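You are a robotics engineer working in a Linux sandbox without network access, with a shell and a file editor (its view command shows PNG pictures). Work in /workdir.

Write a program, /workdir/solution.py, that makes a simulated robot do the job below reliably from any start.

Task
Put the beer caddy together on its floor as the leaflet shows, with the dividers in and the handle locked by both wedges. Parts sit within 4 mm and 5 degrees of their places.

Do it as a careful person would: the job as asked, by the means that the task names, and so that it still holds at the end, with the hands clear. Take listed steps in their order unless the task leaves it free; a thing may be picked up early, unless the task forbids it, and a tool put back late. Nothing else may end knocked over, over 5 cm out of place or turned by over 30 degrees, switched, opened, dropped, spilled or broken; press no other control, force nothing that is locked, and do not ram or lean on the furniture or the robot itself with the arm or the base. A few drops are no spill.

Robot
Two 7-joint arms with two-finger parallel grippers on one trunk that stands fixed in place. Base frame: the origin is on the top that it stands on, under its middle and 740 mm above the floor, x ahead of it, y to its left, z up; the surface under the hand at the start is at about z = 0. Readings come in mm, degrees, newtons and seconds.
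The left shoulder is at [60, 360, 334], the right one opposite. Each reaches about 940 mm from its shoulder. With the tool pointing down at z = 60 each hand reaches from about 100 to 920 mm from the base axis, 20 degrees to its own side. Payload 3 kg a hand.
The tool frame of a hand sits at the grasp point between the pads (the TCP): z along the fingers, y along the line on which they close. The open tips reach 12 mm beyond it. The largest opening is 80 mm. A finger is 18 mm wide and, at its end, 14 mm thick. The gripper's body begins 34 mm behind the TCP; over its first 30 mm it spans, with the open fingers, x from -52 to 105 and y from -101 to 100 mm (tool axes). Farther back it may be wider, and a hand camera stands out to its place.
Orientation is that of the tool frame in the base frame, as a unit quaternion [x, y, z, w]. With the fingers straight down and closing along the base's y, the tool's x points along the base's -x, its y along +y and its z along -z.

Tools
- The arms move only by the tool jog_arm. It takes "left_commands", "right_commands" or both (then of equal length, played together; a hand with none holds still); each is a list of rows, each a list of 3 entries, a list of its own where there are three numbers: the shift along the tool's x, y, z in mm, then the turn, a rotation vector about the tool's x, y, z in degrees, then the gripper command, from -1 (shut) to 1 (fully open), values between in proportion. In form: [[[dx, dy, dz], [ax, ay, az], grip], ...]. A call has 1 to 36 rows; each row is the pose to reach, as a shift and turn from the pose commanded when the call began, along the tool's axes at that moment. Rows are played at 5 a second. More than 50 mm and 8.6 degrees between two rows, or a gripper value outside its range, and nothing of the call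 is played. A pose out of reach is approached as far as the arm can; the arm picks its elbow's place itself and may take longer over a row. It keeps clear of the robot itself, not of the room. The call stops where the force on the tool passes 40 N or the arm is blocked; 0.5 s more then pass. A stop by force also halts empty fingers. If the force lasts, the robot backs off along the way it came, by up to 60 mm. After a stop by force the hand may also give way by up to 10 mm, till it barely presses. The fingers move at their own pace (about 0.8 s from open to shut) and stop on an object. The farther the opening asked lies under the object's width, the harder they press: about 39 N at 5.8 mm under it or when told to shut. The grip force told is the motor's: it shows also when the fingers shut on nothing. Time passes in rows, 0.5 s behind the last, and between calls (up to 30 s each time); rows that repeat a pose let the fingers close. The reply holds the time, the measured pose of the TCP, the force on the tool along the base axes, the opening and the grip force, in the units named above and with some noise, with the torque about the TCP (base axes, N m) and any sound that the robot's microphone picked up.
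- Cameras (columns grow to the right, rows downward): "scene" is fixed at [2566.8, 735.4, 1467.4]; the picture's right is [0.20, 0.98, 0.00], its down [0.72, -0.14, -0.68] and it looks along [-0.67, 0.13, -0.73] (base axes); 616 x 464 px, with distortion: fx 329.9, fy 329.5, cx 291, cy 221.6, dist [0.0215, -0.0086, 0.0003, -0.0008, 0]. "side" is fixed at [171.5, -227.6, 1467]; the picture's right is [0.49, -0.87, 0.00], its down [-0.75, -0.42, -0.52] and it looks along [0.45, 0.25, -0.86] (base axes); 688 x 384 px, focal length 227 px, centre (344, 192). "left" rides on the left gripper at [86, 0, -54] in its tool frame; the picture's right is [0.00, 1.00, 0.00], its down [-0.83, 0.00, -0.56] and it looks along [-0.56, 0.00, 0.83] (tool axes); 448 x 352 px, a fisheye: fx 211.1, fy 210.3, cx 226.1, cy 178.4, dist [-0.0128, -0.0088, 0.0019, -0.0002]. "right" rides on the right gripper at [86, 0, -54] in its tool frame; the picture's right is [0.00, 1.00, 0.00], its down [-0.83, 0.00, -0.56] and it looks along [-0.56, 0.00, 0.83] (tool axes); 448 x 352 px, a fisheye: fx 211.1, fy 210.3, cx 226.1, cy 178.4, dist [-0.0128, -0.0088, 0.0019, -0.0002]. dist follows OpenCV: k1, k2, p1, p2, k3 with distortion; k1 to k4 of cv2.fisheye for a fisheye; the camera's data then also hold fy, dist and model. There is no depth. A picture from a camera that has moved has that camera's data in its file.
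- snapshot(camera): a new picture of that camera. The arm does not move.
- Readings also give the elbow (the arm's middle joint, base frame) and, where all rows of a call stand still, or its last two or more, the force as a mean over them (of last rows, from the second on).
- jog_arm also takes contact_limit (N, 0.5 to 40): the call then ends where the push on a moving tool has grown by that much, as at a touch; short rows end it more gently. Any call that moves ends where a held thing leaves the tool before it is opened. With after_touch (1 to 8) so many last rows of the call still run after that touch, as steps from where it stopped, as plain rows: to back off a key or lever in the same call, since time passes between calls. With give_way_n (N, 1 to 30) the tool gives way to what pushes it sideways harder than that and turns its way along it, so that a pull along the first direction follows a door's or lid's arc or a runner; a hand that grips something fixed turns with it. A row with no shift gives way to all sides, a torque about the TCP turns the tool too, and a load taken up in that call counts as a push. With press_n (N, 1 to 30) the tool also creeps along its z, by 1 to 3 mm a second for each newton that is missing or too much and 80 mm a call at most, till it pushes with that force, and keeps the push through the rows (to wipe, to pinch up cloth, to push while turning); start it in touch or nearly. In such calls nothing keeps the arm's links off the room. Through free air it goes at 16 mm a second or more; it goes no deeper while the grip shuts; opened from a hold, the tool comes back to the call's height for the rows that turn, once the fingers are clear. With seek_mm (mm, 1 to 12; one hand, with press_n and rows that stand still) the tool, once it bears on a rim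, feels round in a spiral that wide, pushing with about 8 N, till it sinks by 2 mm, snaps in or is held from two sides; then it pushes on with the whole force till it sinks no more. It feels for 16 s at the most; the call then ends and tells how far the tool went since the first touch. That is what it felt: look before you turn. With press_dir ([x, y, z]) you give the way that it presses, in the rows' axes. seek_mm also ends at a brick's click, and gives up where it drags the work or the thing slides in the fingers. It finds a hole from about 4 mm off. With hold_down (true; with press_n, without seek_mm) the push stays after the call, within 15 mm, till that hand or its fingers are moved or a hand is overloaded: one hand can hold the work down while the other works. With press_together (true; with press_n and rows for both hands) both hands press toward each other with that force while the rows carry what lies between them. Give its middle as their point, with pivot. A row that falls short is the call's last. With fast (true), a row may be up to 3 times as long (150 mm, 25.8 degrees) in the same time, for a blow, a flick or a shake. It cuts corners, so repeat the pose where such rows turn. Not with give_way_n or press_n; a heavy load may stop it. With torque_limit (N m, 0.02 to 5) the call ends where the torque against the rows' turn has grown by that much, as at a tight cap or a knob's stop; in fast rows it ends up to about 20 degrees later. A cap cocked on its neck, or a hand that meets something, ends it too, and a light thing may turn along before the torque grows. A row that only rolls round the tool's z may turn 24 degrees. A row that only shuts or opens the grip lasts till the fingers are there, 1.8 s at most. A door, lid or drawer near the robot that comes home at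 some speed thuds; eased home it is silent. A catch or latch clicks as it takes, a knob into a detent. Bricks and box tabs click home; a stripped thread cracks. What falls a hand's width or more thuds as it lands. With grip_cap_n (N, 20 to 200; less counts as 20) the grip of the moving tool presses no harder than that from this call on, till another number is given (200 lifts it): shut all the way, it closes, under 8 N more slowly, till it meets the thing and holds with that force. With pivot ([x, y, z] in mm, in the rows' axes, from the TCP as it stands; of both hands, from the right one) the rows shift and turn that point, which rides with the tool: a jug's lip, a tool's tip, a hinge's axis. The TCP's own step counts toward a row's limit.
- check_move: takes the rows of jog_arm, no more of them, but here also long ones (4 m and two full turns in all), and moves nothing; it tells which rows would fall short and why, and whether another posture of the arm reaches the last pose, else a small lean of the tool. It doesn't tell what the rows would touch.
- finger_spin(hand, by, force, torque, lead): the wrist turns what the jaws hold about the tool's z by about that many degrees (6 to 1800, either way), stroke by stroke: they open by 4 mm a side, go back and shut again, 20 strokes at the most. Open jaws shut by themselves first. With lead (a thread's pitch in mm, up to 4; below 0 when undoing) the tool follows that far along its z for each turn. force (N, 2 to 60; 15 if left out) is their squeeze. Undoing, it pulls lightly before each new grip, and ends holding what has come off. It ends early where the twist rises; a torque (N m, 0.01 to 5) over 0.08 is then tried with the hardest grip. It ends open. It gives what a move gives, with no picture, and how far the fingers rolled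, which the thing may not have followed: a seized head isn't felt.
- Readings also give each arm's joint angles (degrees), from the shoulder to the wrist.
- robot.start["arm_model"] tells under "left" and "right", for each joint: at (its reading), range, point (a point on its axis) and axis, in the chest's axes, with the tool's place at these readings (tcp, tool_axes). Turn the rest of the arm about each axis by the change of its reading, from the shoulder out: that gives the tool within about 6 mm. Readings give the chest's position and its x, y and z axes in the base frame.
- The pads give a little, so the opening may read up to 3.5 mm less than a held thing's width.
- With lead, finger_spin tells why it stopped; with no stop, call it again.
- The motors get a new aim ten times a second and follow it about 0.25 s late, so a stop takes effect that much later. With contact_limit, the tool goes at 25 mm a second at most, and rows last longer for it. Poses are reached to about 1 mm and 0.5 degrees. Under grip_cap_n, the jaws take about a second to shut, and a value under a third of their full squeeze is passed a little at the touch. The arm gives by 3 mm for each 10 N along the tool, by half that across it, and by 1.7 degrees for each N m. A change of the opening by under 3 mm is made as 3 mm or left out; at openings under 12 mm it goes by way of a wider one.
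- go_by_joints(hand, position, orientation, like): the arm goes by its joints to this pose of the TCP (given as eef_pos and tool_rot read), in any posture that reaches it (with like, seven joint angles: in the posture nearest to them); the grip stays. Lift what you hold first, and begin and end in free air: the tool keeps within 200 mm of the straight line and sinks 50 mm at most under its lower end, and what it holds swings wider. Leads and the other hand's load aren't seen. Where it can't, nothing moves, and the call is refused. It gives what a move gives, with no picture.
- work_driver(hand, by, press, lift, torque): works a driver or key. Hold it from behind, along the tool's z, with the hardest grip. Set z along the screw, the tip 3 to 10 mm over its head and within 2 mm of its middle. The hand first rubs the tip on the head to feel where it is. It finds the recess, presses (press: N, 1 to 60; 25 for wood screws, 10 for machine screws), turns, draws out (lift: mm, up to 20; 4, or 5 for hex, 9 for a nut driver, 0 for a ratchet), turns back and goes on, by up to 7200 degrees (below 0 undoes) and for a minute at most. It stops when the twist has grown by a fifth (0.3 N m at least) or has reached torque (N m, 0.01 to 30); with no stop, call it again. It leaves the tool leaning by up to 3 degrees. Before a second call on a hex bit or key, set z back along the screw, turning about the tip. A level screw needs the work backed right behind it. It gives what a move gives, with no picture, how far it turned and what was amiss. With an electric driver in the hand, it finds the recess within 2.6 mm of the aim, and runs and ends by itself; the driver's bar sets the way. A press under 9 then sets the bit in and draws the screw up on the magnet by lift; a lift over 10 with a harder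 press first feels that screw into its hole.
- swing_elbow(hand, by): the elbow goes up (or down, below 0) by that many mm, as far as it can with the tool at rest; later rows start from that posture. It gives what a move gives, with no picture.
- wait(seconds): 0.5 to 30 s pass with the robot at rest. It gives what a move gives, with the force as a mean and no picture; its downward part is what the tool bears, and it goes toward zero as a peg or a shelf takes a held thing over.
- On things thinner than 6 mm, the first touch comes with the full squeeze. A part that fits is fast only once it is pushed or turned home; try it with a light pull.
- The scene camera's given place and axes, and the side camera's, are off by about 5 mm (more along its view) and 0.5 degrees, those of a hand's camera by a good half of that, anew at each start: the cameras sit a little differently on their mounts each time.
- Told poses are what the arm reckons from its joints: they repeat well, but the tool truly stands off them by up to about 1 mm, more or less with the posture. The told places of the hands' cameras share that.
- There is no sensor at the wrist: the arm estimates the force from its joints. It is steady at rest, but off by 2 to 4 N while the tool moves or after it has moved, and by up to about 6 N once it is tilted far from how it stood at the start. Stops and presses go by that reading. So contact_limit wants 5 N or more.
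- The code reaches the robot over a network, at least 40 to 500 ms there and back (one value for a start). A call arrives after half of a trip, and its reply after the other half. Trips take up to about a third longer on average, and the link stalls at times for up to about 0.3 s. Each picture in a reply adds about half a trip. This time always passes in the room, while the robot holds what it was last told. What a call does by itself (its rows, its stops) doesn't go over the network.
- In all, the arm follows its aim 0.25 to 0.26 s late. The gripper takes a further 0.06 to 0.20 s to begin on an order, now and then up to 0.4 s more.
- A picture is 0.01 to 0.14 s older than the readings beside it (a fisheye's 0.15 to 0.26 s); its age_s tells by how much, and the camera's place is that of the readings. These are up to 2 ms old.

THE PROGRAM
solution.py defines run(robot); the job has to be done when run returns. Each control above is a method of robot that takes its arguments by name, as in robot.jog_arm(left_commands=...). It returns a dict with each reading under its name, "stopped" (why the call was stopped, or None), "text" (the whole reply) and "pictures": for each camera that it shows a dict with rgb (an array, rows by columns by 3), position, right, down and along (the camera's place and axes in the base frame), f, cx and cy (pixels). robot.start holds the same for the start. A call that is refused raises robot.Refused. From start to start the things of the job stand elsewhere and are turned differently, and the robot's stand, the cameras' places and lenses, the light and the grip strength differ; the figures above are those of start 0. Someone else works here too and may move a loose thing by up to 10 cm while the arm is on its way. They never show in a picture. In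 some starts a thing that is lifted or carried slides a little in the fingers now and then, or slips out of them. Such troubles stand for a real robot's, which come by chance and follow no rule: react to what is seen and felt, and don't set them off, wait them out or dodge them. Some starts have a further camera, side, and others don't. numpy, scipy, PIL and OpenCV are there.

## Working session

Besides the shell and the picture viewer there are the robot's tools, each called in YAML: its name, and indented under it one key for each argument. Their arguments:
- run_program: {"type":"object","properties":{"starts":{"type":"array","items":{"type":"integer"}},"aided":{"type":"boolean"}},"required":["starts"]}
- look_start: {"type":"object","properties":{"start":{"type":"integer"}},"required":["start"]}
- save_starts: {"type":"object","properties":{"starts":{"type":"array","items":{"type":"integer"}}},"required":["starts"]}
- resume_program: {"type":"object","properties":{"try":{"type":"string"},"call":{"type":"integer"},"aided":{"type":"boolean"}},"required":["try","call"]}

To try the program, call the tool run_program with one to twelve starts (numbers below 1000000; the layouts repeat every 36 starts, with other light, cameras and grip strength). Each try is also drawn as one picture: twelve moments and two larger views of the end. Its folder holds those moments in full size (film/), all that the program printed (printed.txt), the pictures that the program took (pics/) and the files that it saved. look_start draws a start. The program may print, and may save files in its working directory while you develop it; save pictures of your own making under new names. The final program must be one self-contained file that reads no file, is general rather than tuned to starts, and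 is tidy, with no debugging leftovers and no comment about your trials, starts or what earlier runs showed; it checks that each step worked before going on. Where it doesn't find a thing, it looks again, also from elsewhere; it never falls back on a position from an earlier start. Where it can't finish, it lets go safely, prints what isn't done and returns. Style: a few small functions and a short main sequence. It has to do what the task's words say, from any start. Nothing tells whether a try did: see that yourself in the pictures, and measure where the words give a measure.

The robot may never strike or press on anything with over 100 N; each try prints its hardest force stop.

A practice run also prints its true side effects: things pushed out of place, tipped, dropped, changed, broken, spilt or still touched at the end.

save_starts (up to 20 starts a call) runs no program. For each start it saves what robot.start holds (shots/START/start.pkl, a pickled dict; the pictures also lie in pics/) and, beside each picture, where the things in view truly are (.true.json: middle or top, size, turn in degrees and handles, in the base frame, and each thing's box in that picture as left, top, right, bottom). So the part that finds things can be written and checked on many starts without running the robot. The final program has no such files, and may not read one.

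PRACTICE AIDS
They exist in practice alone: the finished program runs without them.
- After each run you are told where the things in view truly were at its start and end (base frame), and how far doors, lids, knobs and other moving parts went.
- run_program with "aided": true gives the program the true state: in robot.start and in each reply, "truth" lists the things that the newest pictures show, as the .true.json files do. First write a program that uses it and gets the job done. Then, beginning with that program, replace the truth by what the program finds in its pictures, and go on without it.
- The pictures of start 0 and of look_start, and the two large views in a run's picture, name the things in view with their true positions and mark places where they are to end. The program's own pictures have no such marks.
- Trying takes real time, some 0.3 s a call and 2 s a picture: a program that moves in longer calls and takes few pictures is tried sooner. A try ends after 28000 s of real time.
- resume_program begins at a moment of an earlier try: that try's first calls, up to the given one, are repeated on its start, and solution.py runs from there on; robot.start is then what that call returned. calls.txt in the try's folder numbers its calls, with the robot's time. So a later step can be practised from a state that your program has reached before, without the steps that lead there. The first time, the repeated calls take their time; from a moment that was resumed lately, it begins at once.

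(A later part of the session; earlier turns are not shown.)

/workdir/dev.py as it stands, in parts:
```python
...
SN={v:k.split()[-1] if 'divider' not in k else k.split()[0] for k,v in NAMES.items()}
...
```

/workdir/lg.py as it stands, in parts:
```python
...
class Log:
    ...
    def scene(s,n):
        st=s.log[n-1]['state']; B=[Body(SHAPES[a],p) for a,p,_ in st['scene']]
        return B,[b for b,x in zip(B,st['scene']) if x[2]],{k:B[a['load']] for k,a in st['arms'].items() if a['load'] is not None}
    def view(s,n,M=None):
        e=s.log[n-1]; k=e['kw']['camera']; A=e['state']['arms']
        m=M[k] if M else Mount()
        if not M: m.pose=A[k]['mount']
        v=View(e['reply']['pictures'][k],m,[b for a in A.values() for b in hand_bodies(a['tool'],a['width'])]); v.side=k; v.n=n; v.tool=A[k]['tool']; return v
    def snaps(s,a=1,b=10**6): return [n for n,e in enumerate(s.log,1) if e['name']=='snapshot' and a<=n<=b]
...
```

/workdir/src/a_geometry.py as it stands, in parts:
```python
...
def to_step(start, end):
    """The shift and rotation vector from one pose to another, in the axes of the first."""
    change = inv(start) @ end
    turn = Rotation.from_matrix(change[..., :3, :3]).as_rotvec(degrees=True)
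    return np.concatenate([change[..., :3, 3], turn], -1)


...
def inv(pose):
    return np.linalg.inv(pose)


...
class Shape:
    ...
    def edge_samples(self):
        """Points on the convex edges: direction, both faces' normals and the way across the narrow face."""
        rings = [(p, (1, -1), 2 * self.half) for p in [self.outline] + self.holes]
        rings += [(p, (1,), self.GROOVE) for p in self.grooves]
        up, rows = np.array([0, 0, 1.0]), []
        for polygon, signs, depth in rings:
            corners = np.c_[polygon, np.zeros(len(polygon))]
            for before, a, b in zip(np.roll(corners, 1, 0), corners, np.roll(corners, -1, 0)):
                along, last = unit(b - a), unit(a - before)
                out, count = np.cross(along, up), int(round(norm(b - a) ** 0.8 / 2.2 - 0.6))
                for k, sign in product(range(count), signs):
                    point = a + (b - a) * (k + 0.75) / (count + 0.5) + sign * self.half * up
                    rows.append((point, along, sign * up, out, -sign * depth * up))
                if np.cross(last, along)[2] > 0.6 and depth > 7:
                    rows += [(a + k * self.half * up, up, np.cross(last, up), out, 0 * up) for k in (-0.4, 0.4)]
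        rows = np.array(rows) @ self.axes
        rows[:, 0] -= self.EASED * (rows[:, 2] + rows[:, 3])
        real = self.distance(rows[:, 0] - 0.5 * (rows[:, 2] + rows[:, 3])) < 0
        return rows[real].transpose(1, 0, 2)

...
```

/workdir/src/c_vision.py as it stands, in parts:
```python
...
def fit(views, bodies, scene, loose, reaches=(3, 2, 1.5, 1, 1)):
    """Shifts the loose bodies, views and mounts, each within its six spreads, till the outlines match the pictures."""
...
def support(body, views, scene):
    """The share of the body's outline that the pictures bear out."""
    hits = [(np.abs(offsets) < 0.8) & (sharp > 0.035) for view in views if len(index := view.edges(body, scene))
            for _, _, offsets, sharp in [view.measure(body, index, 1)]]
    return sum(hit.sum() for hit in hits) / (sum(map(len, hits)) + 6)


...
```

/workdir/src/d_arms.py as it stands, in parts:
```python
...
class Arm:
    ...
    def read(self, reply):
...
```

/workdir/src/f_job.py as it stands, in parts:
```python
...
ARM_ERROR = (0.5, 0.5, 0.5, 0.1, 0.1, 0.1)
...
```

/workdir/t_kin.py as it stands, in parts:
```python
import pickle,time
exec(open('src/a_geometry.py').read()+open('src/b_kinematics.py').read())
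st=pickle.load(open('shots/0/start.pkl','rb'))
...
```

View /workdir/tmp/m.png

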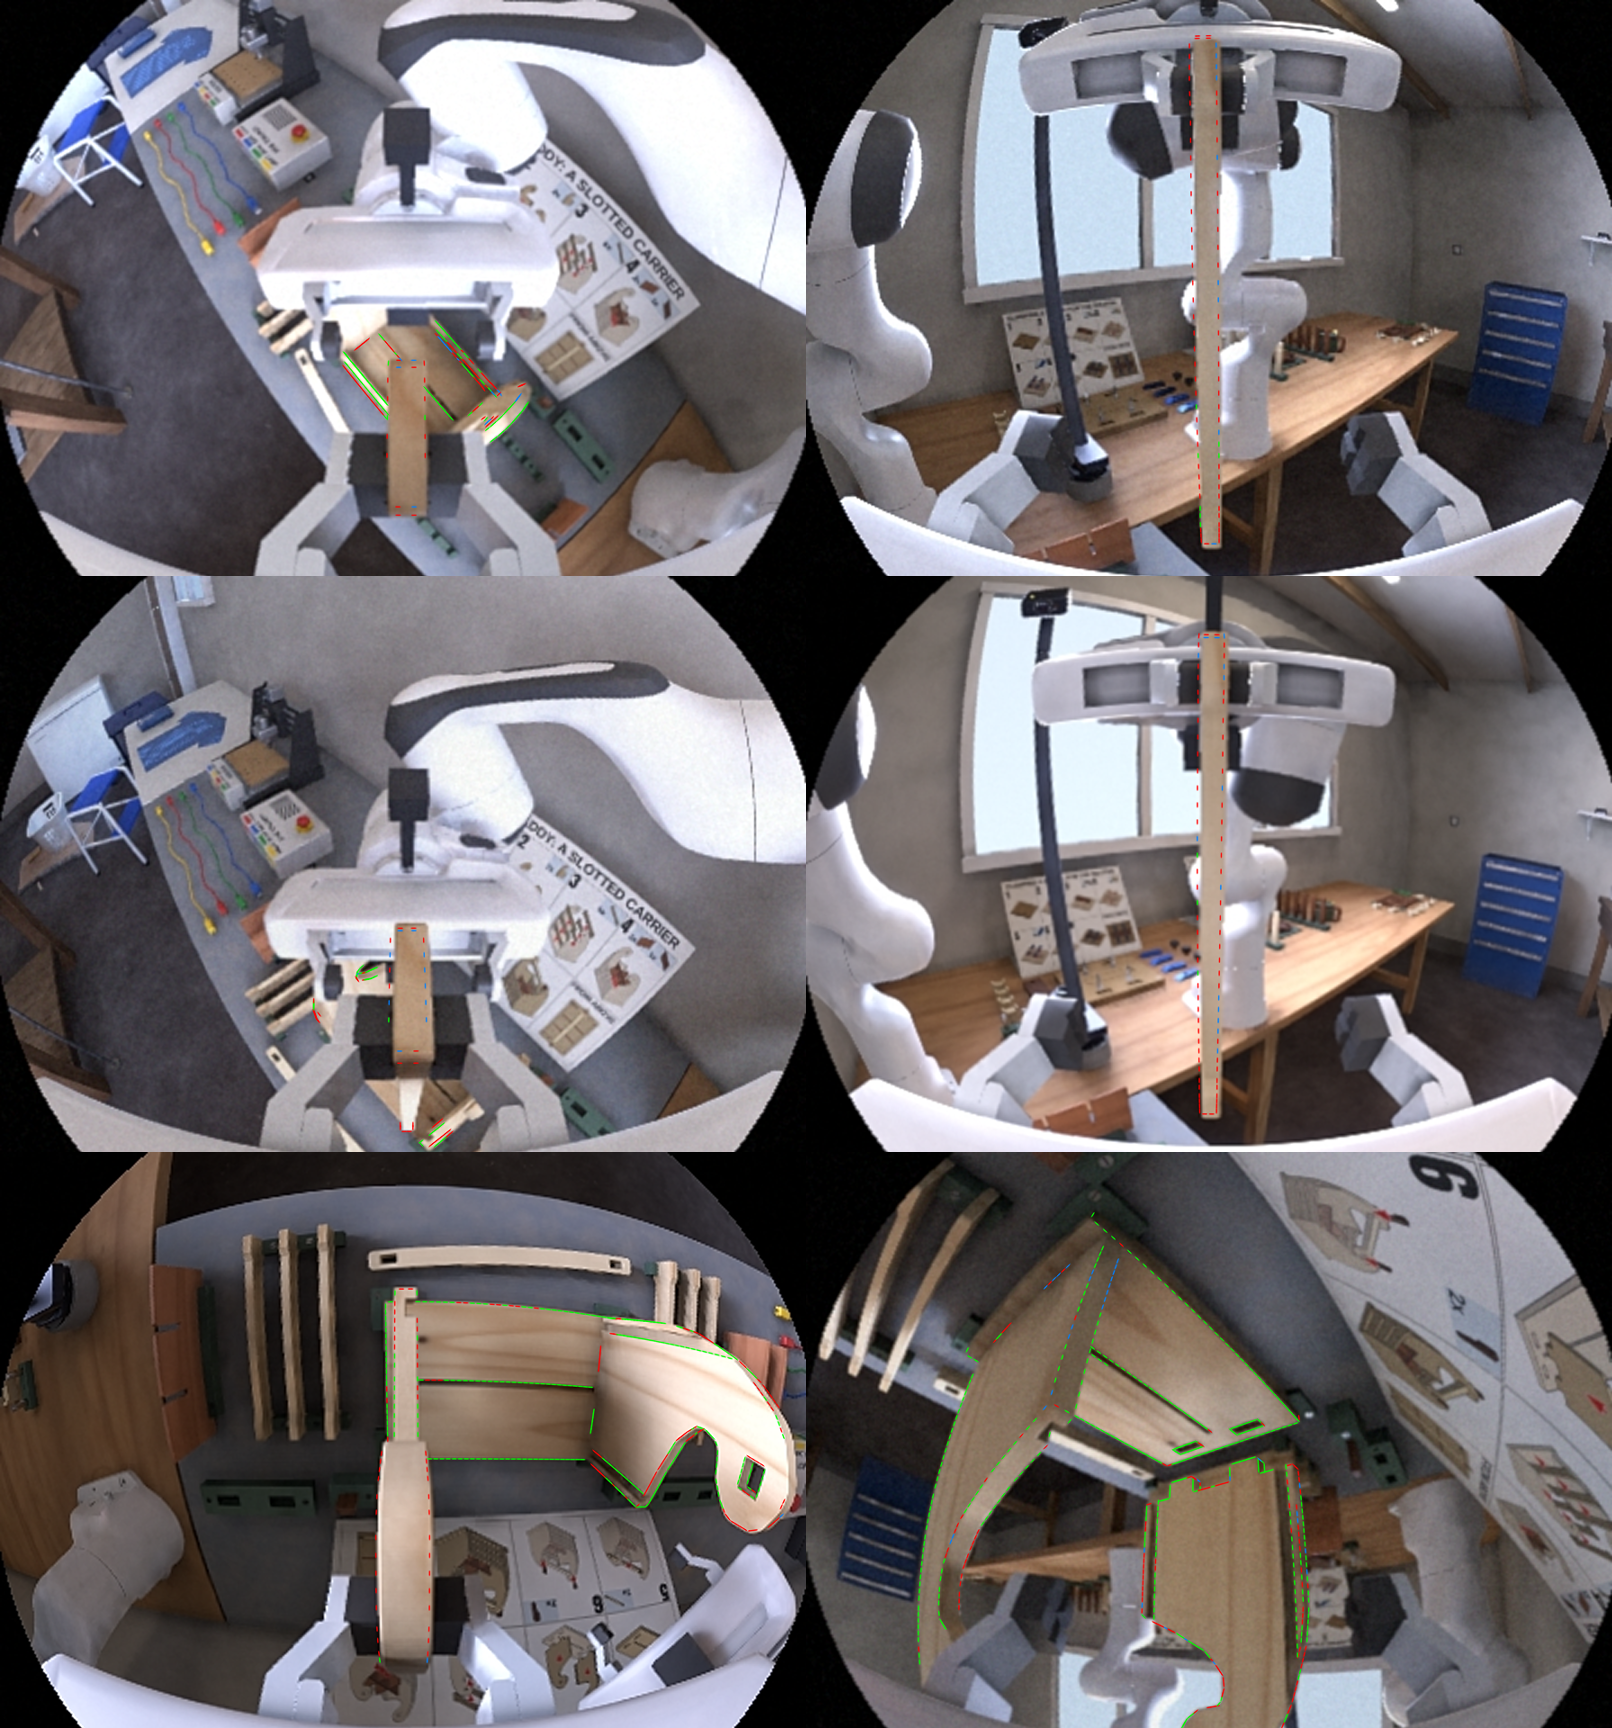

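```bash
cd /workdir && python lg.py 013_start0 392 398; python - <<'E'
from lg import *
L=Log('013_start0'); print(L.log[-1]['reply']['text'][-300:])
import collections
T=collections.Counter(); last=0
for e in L.log:
    r=e.get('reply',{})
    if 'clock' in r:
        w=[x for x in e['where'] if x not in('call','jog','swing','reach')]; T['/'.join(w[-2:])]+=r['clock']-last; last=r['clock']
print([(k,round(v)) for k,v in T.most_common(16)])
for n,e in enumerate(L.log,1):
    if 'refused' in e: k=e['kw']['hand']; print(n,e['where'],e['state']['arms'][k]['joints'],e['state']['arms'][k]['tool'][:3,3],np.array(e['kw']['like']),np.array(e['kw']['position']))
E
tail -5 runs/013_start0/calls.txt | cut -c1-200; python lg.py 009_start2 33 45
```

```text
392 pick/travel/swing l 828.7 [743.7  -6.   94.8] q [ 25  57   3  67   6  53 -67] F [-1.2  0.4  1. ] w 79.9 0.1 
393 mount/pick/look r 830.2 [ 349.9 -340.3  470.2] q [   4  -49    0  140    0   89 -116] F [-0.1  1.2 -2. ] w 79.9 0.1 
394 snap left
395 pick/move/jog l 832.6 [744.2  -7.   94.7] q [ 25  57   3  67   6  53 -67] F [-0.4 -0.4  0.8] w 21.8 0.1 
396 pick/move/jog l 835.9 [744.4 -15.8  35.6] q [ 26  64   3  62   5  50 -66] F [0.8 0.2 2.5] w 21.8 0.1 
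397 fingers/move/jog l 837.3 [744.5 -15.5  35.6] q [ 26  64   3  62   5  50 -66] F [0.4 0.  2.5] w 8.5 38.8 
398 pick/move/jog l 839.6 [744.  -15.5  76.5] q [ 25  60   4  64   5  52 -66] F [ 0.   0.3 -1.7] w 0.0 30.0 stopped in row 8 (left hand): the held t
ght_elbow: [-122.9, -372.0, 603.9]
left joints allow a turn about the tool's z of: [160.0, -200.0]
chest position: [-0.1, 0.1, 333.9]
chest axes: [[1.0, 0.0, 0.0], [0.0, 1.0, 0.0], [0.0, 0.0, 1.0]]
stopped in row 8 (left hand): the held thing left the tool; the commanded pose is now the measured one
[('insert/move', 163), ('pick/travel', 122), ('measure/look', 117), ('pick/move', 60), ('view/face', 56), ('fingers/move', 50), ('insert/park', 45), ('hand_over/travel', 36), ('insert/travel', 30), ('insert/face', 29), ('hand_over/move', 29), ('insert/look', 22), ('view/look', 17), ('tour/park', 16), ('travel/move', 15), ('pick/look', 10)]
196 ['run', 'mount', 'hand_over', 'travel', 'swing'] [ -4.9  14.5  14.4  86.7  39.4 115.7 -69.9] [539.2 147.3 470.5] [  0.02  56.67  36.67  79.6   86.01 114.42 -24.95] [557.39 -84.35 396.51]
350 ['run', 'mount', 'insert', 'travel', 'swing'] [ 58.2  -5.8 -13.3 124.6 132.1  27.1  39.7] [498.1 -90.5 443.8] [ 47.62  12.67 -32.09 104.05  13.2   65.37 -82.69] [638.24 156.09 334.81]
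392 830.6 s snapshot
393 832.6 s jog_arm
394 835.9 s jog_arm
395 837.3 s jog_arm
396 839.6 s jog_arm
33 reach/travel/swing l 89.2 [350.2 414.2 470. ] q [-11 -48   0 140   0  88  49] F [0.7 0.3 0.8] w 80.0 0.0 
34 pick/travel/swing r 95.5 [ 848.7 -300.   333.3] q [ 1 43  6 58 -6 70  6] F [ 0. -1. -1.] w 80.0 0.1 
35 snap right
36 pick/move/jog r 97.2 [ 845.5 -298.9  334.2] q [ 1 42  6 59 -6 69  7] F [-0.6 -0.7 -1.4] w 49.9 0.1 
37 pick/move/jog r 100.2 [ 855.3 -299.2  274.8] q [ 1 46  6 61 -6 64  7] F [-0.3  0.  -2.2] w 49.9 0.1 
38 fingers/move/jog r 101.5 [ 855.2 -299.2  274.4] q [ 1 46  6 61 -6 64  7] F [-0.3  0.1 -2.3] w 11.8 29.5 
39 pick/move/jog r 104.0 [ 855.4 -299.2  324.5] q [ 1 46  6 54 -6 71  6] F [-1.1  0.5 -4. ] w 11.8 29.9 
40 insert/travel/swing r 106.7 [ 710.3 -172.2  331.3] q [ 17  20  -3  94  11  62 -65] F [-0.7 -0.3 -0.7] w 0.0 21.9 stopped (right hand): the held thing lef
```

```bash
cd /workdir && python - <<'E'
s=open('src/a_geometry.py').read()
s=s.replace('''                if np.cross(last, along)[2] > 0.6 and depth > 7:
                    rows += [(a + k * self.half * up, up, np.cross(last, up), out, 0 * up) for k in (-0.4, 0.4)]
''','''                if np.cross(last, along)[2] > 0.6 and len(signs) == 2:
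                    rows += [(a + k * (self.half - 2) * up, up, np.cross(last, up), out, 0 * up) for k in (-0.6, -0.2, 0.2, 0.6)]
''')
open('src/a_geometry.py','w').write(s)
E
cat > t_me.py <<'E'
from lg import *
def measures(run):
    L=Log(run); S=[n for n in L.snaps() if 'measure' in L.log[n-1]['where']]
    for a,b in zip(S[::2],S[1::2]):
        V=[L.view(a),L.view(b)]; B,built,loads=L.scene(a); yield L,a,V,B,built,loads[V[0].side]
if __name__=='__main__':
  for run in sys.argv[1:]:
    last=None
    for L,a,V,B,built,p in measures(run):
        key=(V[0].side,len(built)); tool=V[0].tool
        if key==last: p.pose=tool@grip
        else: print('--',SN[p.shape],key,L.log[a-1]['where'][-3])
        last=key; p0=p.pose
        fit(V,built,B,{v:ARM_ERROR for v in V},(2,1.5,1))
        fit(V,[p],B,{p:(1,1,1,1,1,1)},(4,3,2,1.5,1,1)); s1=support(p,V,B)
        fit(V,built+[p],B,{p:(1,1,1,1,1,1)}|{v:ARM_ERROR for v in V},(1,1))
        grip=inv(tool)@p.pose; print(a,to_step(p0,p.pose),round(s1,2),*[round(support(p,[v],B),2) for v in V],*[to_step(v.told,v.pose).round(1) for v in V])
E
python t_me.py 013_start0 013_start3 013_start2
```

```text
-- panel ('right', 1) insert
59 [ 3.8   0.23 -0.56 -0.13  0.26 -0.2 ] 0.85 0.79 0.84 [-0.1 -0.3 -0.3  0.1 -0.  -0. ] [-0.  -0.5 -0.3  0.   0.   0. ]
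65 [ 0.23 -0.29  0.57 -0.09  0.29  0.11] 0.76 0.69 0.77 [-0.3 -0.1 -0.1  0.   0.  -0.1] [ 0.1 -0.3 -0.4  0.   0.   0. ]
71 [-0.   -0.07  0.16  0.05 -0.26 -0.23] 0.77 0.73 0.75 [-0.2 -0.7 -0.7  0.1 -0.1 -0. ] [ 0.2 -0.3 -0.1  0.  -0.   0.1]
77 [-0.25  0.2  -0.22  0.    0.13  0.07] 0.78 0.74 0.77 [-0.5 -0.5 -0.5  0.1 -0.  -0.1] [ 0.1 -0.6 -0.2  0.   0.   0. ]
-- panel ('left', 2) insert
103 [-0.4   0.25 -0.99 -0.23 -0.19 -0.13] 0.84 0.91 0.8 [ 0.4 -1.8  0.3 -0.2 -0.1 -0. ] [-0.3 -0.4 -0.8  0.   0.   0. ]
109 [ 0.05 -0.14  0.5  -0.02 -0.01 -0.14] 0.84 0.9 0.81 [ 0.2 -1.5  0.3 -0.2 -0.1  0. ] [-0.3 -0.5 -1.   0.   0.1  0. ]
115 [-0.3  -0.25 -0.18  0.02 -0.01  0.01] 0.86 0.89 0.83 [ 0.1 -1.3  0.  -0.1 -0.1  0.1] [-0.2 -0.5 -0.9  0.   0.   0. ]
121 [-0.03  0.05 -0.08 -0.01  0.07 -0.06] 0.87 0.9 0.84 [ 0.1 -1.2  0.1 -0.  -0.1  0.2] [ 0.  -0.4 -0.6  0.1 -0.1  0. ]
-- slat ('right', 3) insert
149 [ 2.21 -0.9   0.49  0.36 -0.56 -0.17] 0.65 0.72 0.59 [-0.2 -0.6  0.3 -0.1 -0.   0.1] [ 0.2 -0.6 -0.9  0.  -0.1  0.1]
155 [ 0.12  0.24 -0.52  0.04  0.7  -0.01] 0.83 0.79 0.8 [-0.4 -0.3  0.1 -0.1 -0.   0.1] [ 0.2 -0.6 -0.9  0.  -0.1  0.1]
161 [ 0.42 -0.08  0.13  0.02 -0.01  0.04] 0.75 0.56 0.84 [-0.4 -0.1  0.1 -0.  -0.1  0.1] [ 0.3 -0.5 -0.9  0.  -0.1  0.1]
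167 [-0.15 -0.42  0.26 -0.01  0.    0.07] 0.75 0.64 0.76 [-0.2  0.2  0.4 -0.1 -0.1  0.1] [ 0.2 -0.5 -0.9  0.1 -0.1  0.1]
173 [ 0.05  0.28  0.73 -0.71 -0.77 -0.2 ] 0.75 0.8 0.61 [-0.6 -0.1  0.7 -0.  -0.   0.1] [ 0.2 -0.5 -1.1  0.  -0.1  0.1]
-- slat ('right', 4) hand_over
199 [-2.35  0.56 -0.21  0.45 -0.33  0.16] 0.74 0.77 0.7 [-0.2 -0.6  0.4  0.1 -0.1 -0.1] [ 0.3  0.1 -0.6 -0.   0.1  0. ]
-- slat ('left', 4) insert
213 [ 0.01  0.75  0.42  0.04 -0.48 -0.52] 0.78 0.63 0.82 [-1.2  0.1  0.9  0.  -0.   0.2] [ 0.1  0.4  0.3  0.1 -0.1  0.1]
219 [ 0.34 -0.15  0.03  0.86 -0.07 -0.04] 0.83 0.63 0.91 [-0.8  0.7  0.7 -0.1 -0.1  0.2] [ 0.2  0.4  0.8  0.2 -0.1  0. ]
225 [-0.31 -0.32  0.68 -0.37  0.05 -0.11] 0.85 0.64 0.91 [-0.8  0.8  0.8 -0.2 -0.2  0.1] [-0.5  0.2 -0.1  0.1 -0.   0.1]
231 [-0.65  0.36 -0.6   0.01  0.13 -0.15] 0.83 0.69 0.86 [-0.7  1.   1.1 -0.1 -0.2  0.2] [-0.4  0.4 -0.1  0.1 -0.1  0.1]
237 [ 0.49 -0.15 -0.83  0.09 -0.24  0.24] 0.79 0.69 0.76 [-1.1 -0.4  0.8  0.  -0.1  0. ] [-0.6  1.3  0.1  0.3  0.  -0.1]
-- slat ('left', 5) hand_over
261 [-0.45  0.3  -1.03  0.48 -0.92  0.03] 0.63 0.38 0.77 [-0.6  0.1  0.5 -0.1  0.1  0.1] [-0.5 -0.   0.1 -0.  -0.  -0. ]
-- slat ('right', 5) insert
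275 [ 0.74 -0.66  0.37 -0.14  1.21 -0.37] 0.66 0.78 0.54 [-0.2 -0.3 -0.4 -0.1 -0.1  0.1] [-0.5 -1.  -0.9 -0.  -0.1  0.1]
281 [ 0.12  0.38 -0.1   0.32  0.42  0.03] 0.58 0.81 0.44 [ 0.  -0.5 -0.5 -0.  -0.2  0.1] [-0.5 -0.9 -1.  -0.  -0.1  0. ]
287 [ 0.3   0.57 -0.08  0.12 -0.17  0.07] 0.63 0.8 0.52 [-0.9 -0.5  0.2 -0.  -0.1  0.1] [-0.5 -1.  -0.9 -0.  -0.1  0.1]
293 [ 0.44 -0.03 -0.73 -0.14 -0.22 -0.03] 0.68 0.79 0.55 [-1.1 -0.4  0.2  0.  -0.1  0. ] [-0.2 -0.8 -0.9  0.  -0.1  0.1]
299 [ 0.3  -1.2   0.77  0.62 -0.09  0.11] 0.55 0.71 0.4 [ 0.4 -0.6  1.3  0.1 -0.2  0. ] [ 0.1 -0.8 -1.1  0.1 -0.1  0. ]
307 [0.68 0.1  0.29 0.66 0.71 0.07] 0.58 0.73 0.38 [ 0.6 -1.   1.6  0.1 -0.1 -0. ] [-0.  -1.2 -0.6  0.  -0.2 -0.1]
314 [ 0.25 -0.08  0.39 -0.37  0.51 -0.01] 0.59 0.77 0.35 [ 0.6 -0.4  1.1  0.  -0.2 -0.1] [-1.2 -1.1 -0.2  0.1 -0.1  0. ]
-- slat ('right', 6) hand_over
338 [-0.54  0.61 -0.38  0.12 -0.19  0.01] 0.85 0.64 0.89 [ 0.2  0.2  0.2 -0.   0.  -0. ] [ 0.5 -0.4 -0.2  0.2  0.  -0. ]
-- slat ('left', 6) insert
356 [-1.97  1.02 -0.63 -0.45 -0.24 -0.41] 0.8 0.7 0.84 [-1.8  0.7  0.8 -0.2  0.1  0.2] [ 0.1  1.1  0.7  0.2 -0.  -0. ]
362 [-0.89 -0.55 -0.13  0.67 -0.08 -0.12] 0.86 0.7 0.87 [-1.7  0.1  0.7 -0.1 -0.   0.3] [ 0.2  1.   0.7  0.2 -0.  -0. ]
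368 [-0.46 -0.53  0.71 -0.12  0.28  0.07] 0.85 0.62 0.91 [-1.1  0.7  0.7 -0.1 -0.1  0.3] [-0.1  0.8  0.5  0.2  0.   0.1]
374 [ 0.07 -0.09 -0.08 -0.12  0.05  0.07] 0.83 0.68 0.86 [-1.   0.8  1.  -0.1 -0.1  0.2] [-0.2  0.6  0.2  0.2  0.   0.1]
380 [ 0.76  0.34 -0.51  0.41 -0.25 -0.11] 0.81 0.7 0.82 [-1.1 -0.2  0.5 -0.1 -0.1  0.1] [ 0.1  1.2  0.4  0.3 -0.   0. ]
-- panel ('right', 1) insert
59 [ 3.88 -0.19 -0.41 -0.11  0.35 -0.1 ] 0.81 0.68 0.81 [ 0.2  0.   0.3 -0.   0.1  0. ] [-0.  -0.5 -0.3  0.   0.1  0.1]
65 [ 0.27 -0.24  0.29  0.   -0.02 -0.22] 0.74 0.67 0.77 [ 0.2 -0.1  0.4  0.   0.1  0.1] [-0.  -0.2 -0.2  0.   0.1  0.1]
71 [ 0.41  0.07  0.12 -0.01 -0.06  0.37] 0.75 0.71 0.74 [ 0.2  0.1  0.4 -0.   0.1  0. ] [ 0.  -0.4 -0.1  0.   0.   0.1]
77 [-0.58  0.32 -0.4   0.07  0.01 -0.28] 0.78 0.75 0.77 [ 0.  -0.2  0.3  0.   0.1  0.1] [-0.1 -0.4 -0.1  0.   0.   0.1]
-- panel ('left', 2) insert
103 [ 0.62  0.75 -1.28 -0.23 -0.21 -0.42] 0.78 0.88 0.74 [ 0.7 -1.4  0.5 -0.2 -0.1  0. ] [ 0.2 -0.  -0.3 -0.1  0.   0.1]
109 [ 0.14 -0.5   1.56  0.05 -0.09  0.3 ] 0.83 0.9 0.79 [ 0.4 -1.   0.2 -0.2 -0.1  0.1] [ 0.3 -0.1 -0.4 -0.1  0.1  0.1]
115 [-0.66 -0.4  -0.74 -0.04  0.16 -0.06] 0.83 0.87 0.78 [ 0.2 -0.8  0.4 -0.1 -0.1  0.1] [ 0.4 -0.  -0.2 -0.1  0.   0.1]
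121 [-0.41  0.11  0.   -0.01  0.04 -0.04] 0.83 0.87 0.79 [ 0.3 -0.9  0.2 -0.1 -0.1  0.2] [ 0.4 -0.  -0.1 -0.  -0.   0.1]
-- slat ('left', 3) hand_over
147 [ 0.35  1.28 -2.29  0.52 -0.36 -0.03] 0.62 0.23 0.77 [-0.2  0.2  0.1 -0.1 -0.1  0. ] [ 0.1 -0.   0.1  0.   0.   0. ]
-- panel ('right', 1) insert
59 [ 2.04  0.26  0.03 -0.19  0.5  -0.37] 0.86 0.7 0.89 [ 0.1 -0.1  0.2 -0.1 -0.   0. ] [-0.  -0.4 -0.3  0.   0.   0. ]
65 [-0.05 -0.25 -0.12  0.09 -0.14  0.03] 0.84 0.62 0.85 [ 0.  -0.1  0.2  0.   0.   0. ] [-0.1 -0.3 -0.1  0.   0.   0. ]
71 [ 0.31  0.18  0.5   0.02 -0.11  0.05] 0.8 0.61 0.83 [-0.1 -0.1  0.1 -0.  -0.   0. ] [-0.1 -0.4 -0.   0.  -0.   0.1]
77 [ 0.21  0.26 -0.29  0.07  0.    0.06] 0.8 0.64 0.85 [-0.1 -0.3 -0.1 -0.  -0.   0.1] [-0.1 -0.3 -0.1  0.  -0.   0.1]
-- panel ('left', 2) insert
103 [-0.54 -0.16 -0.74 -0.44  0.27 -0.01] 0.76 0.86 0.72 [ 0.4 -1.3  0.6 -0.3 -0.  -0.1] [-0.3 -0.2 -0.  -0.1  0.   0.1]
```

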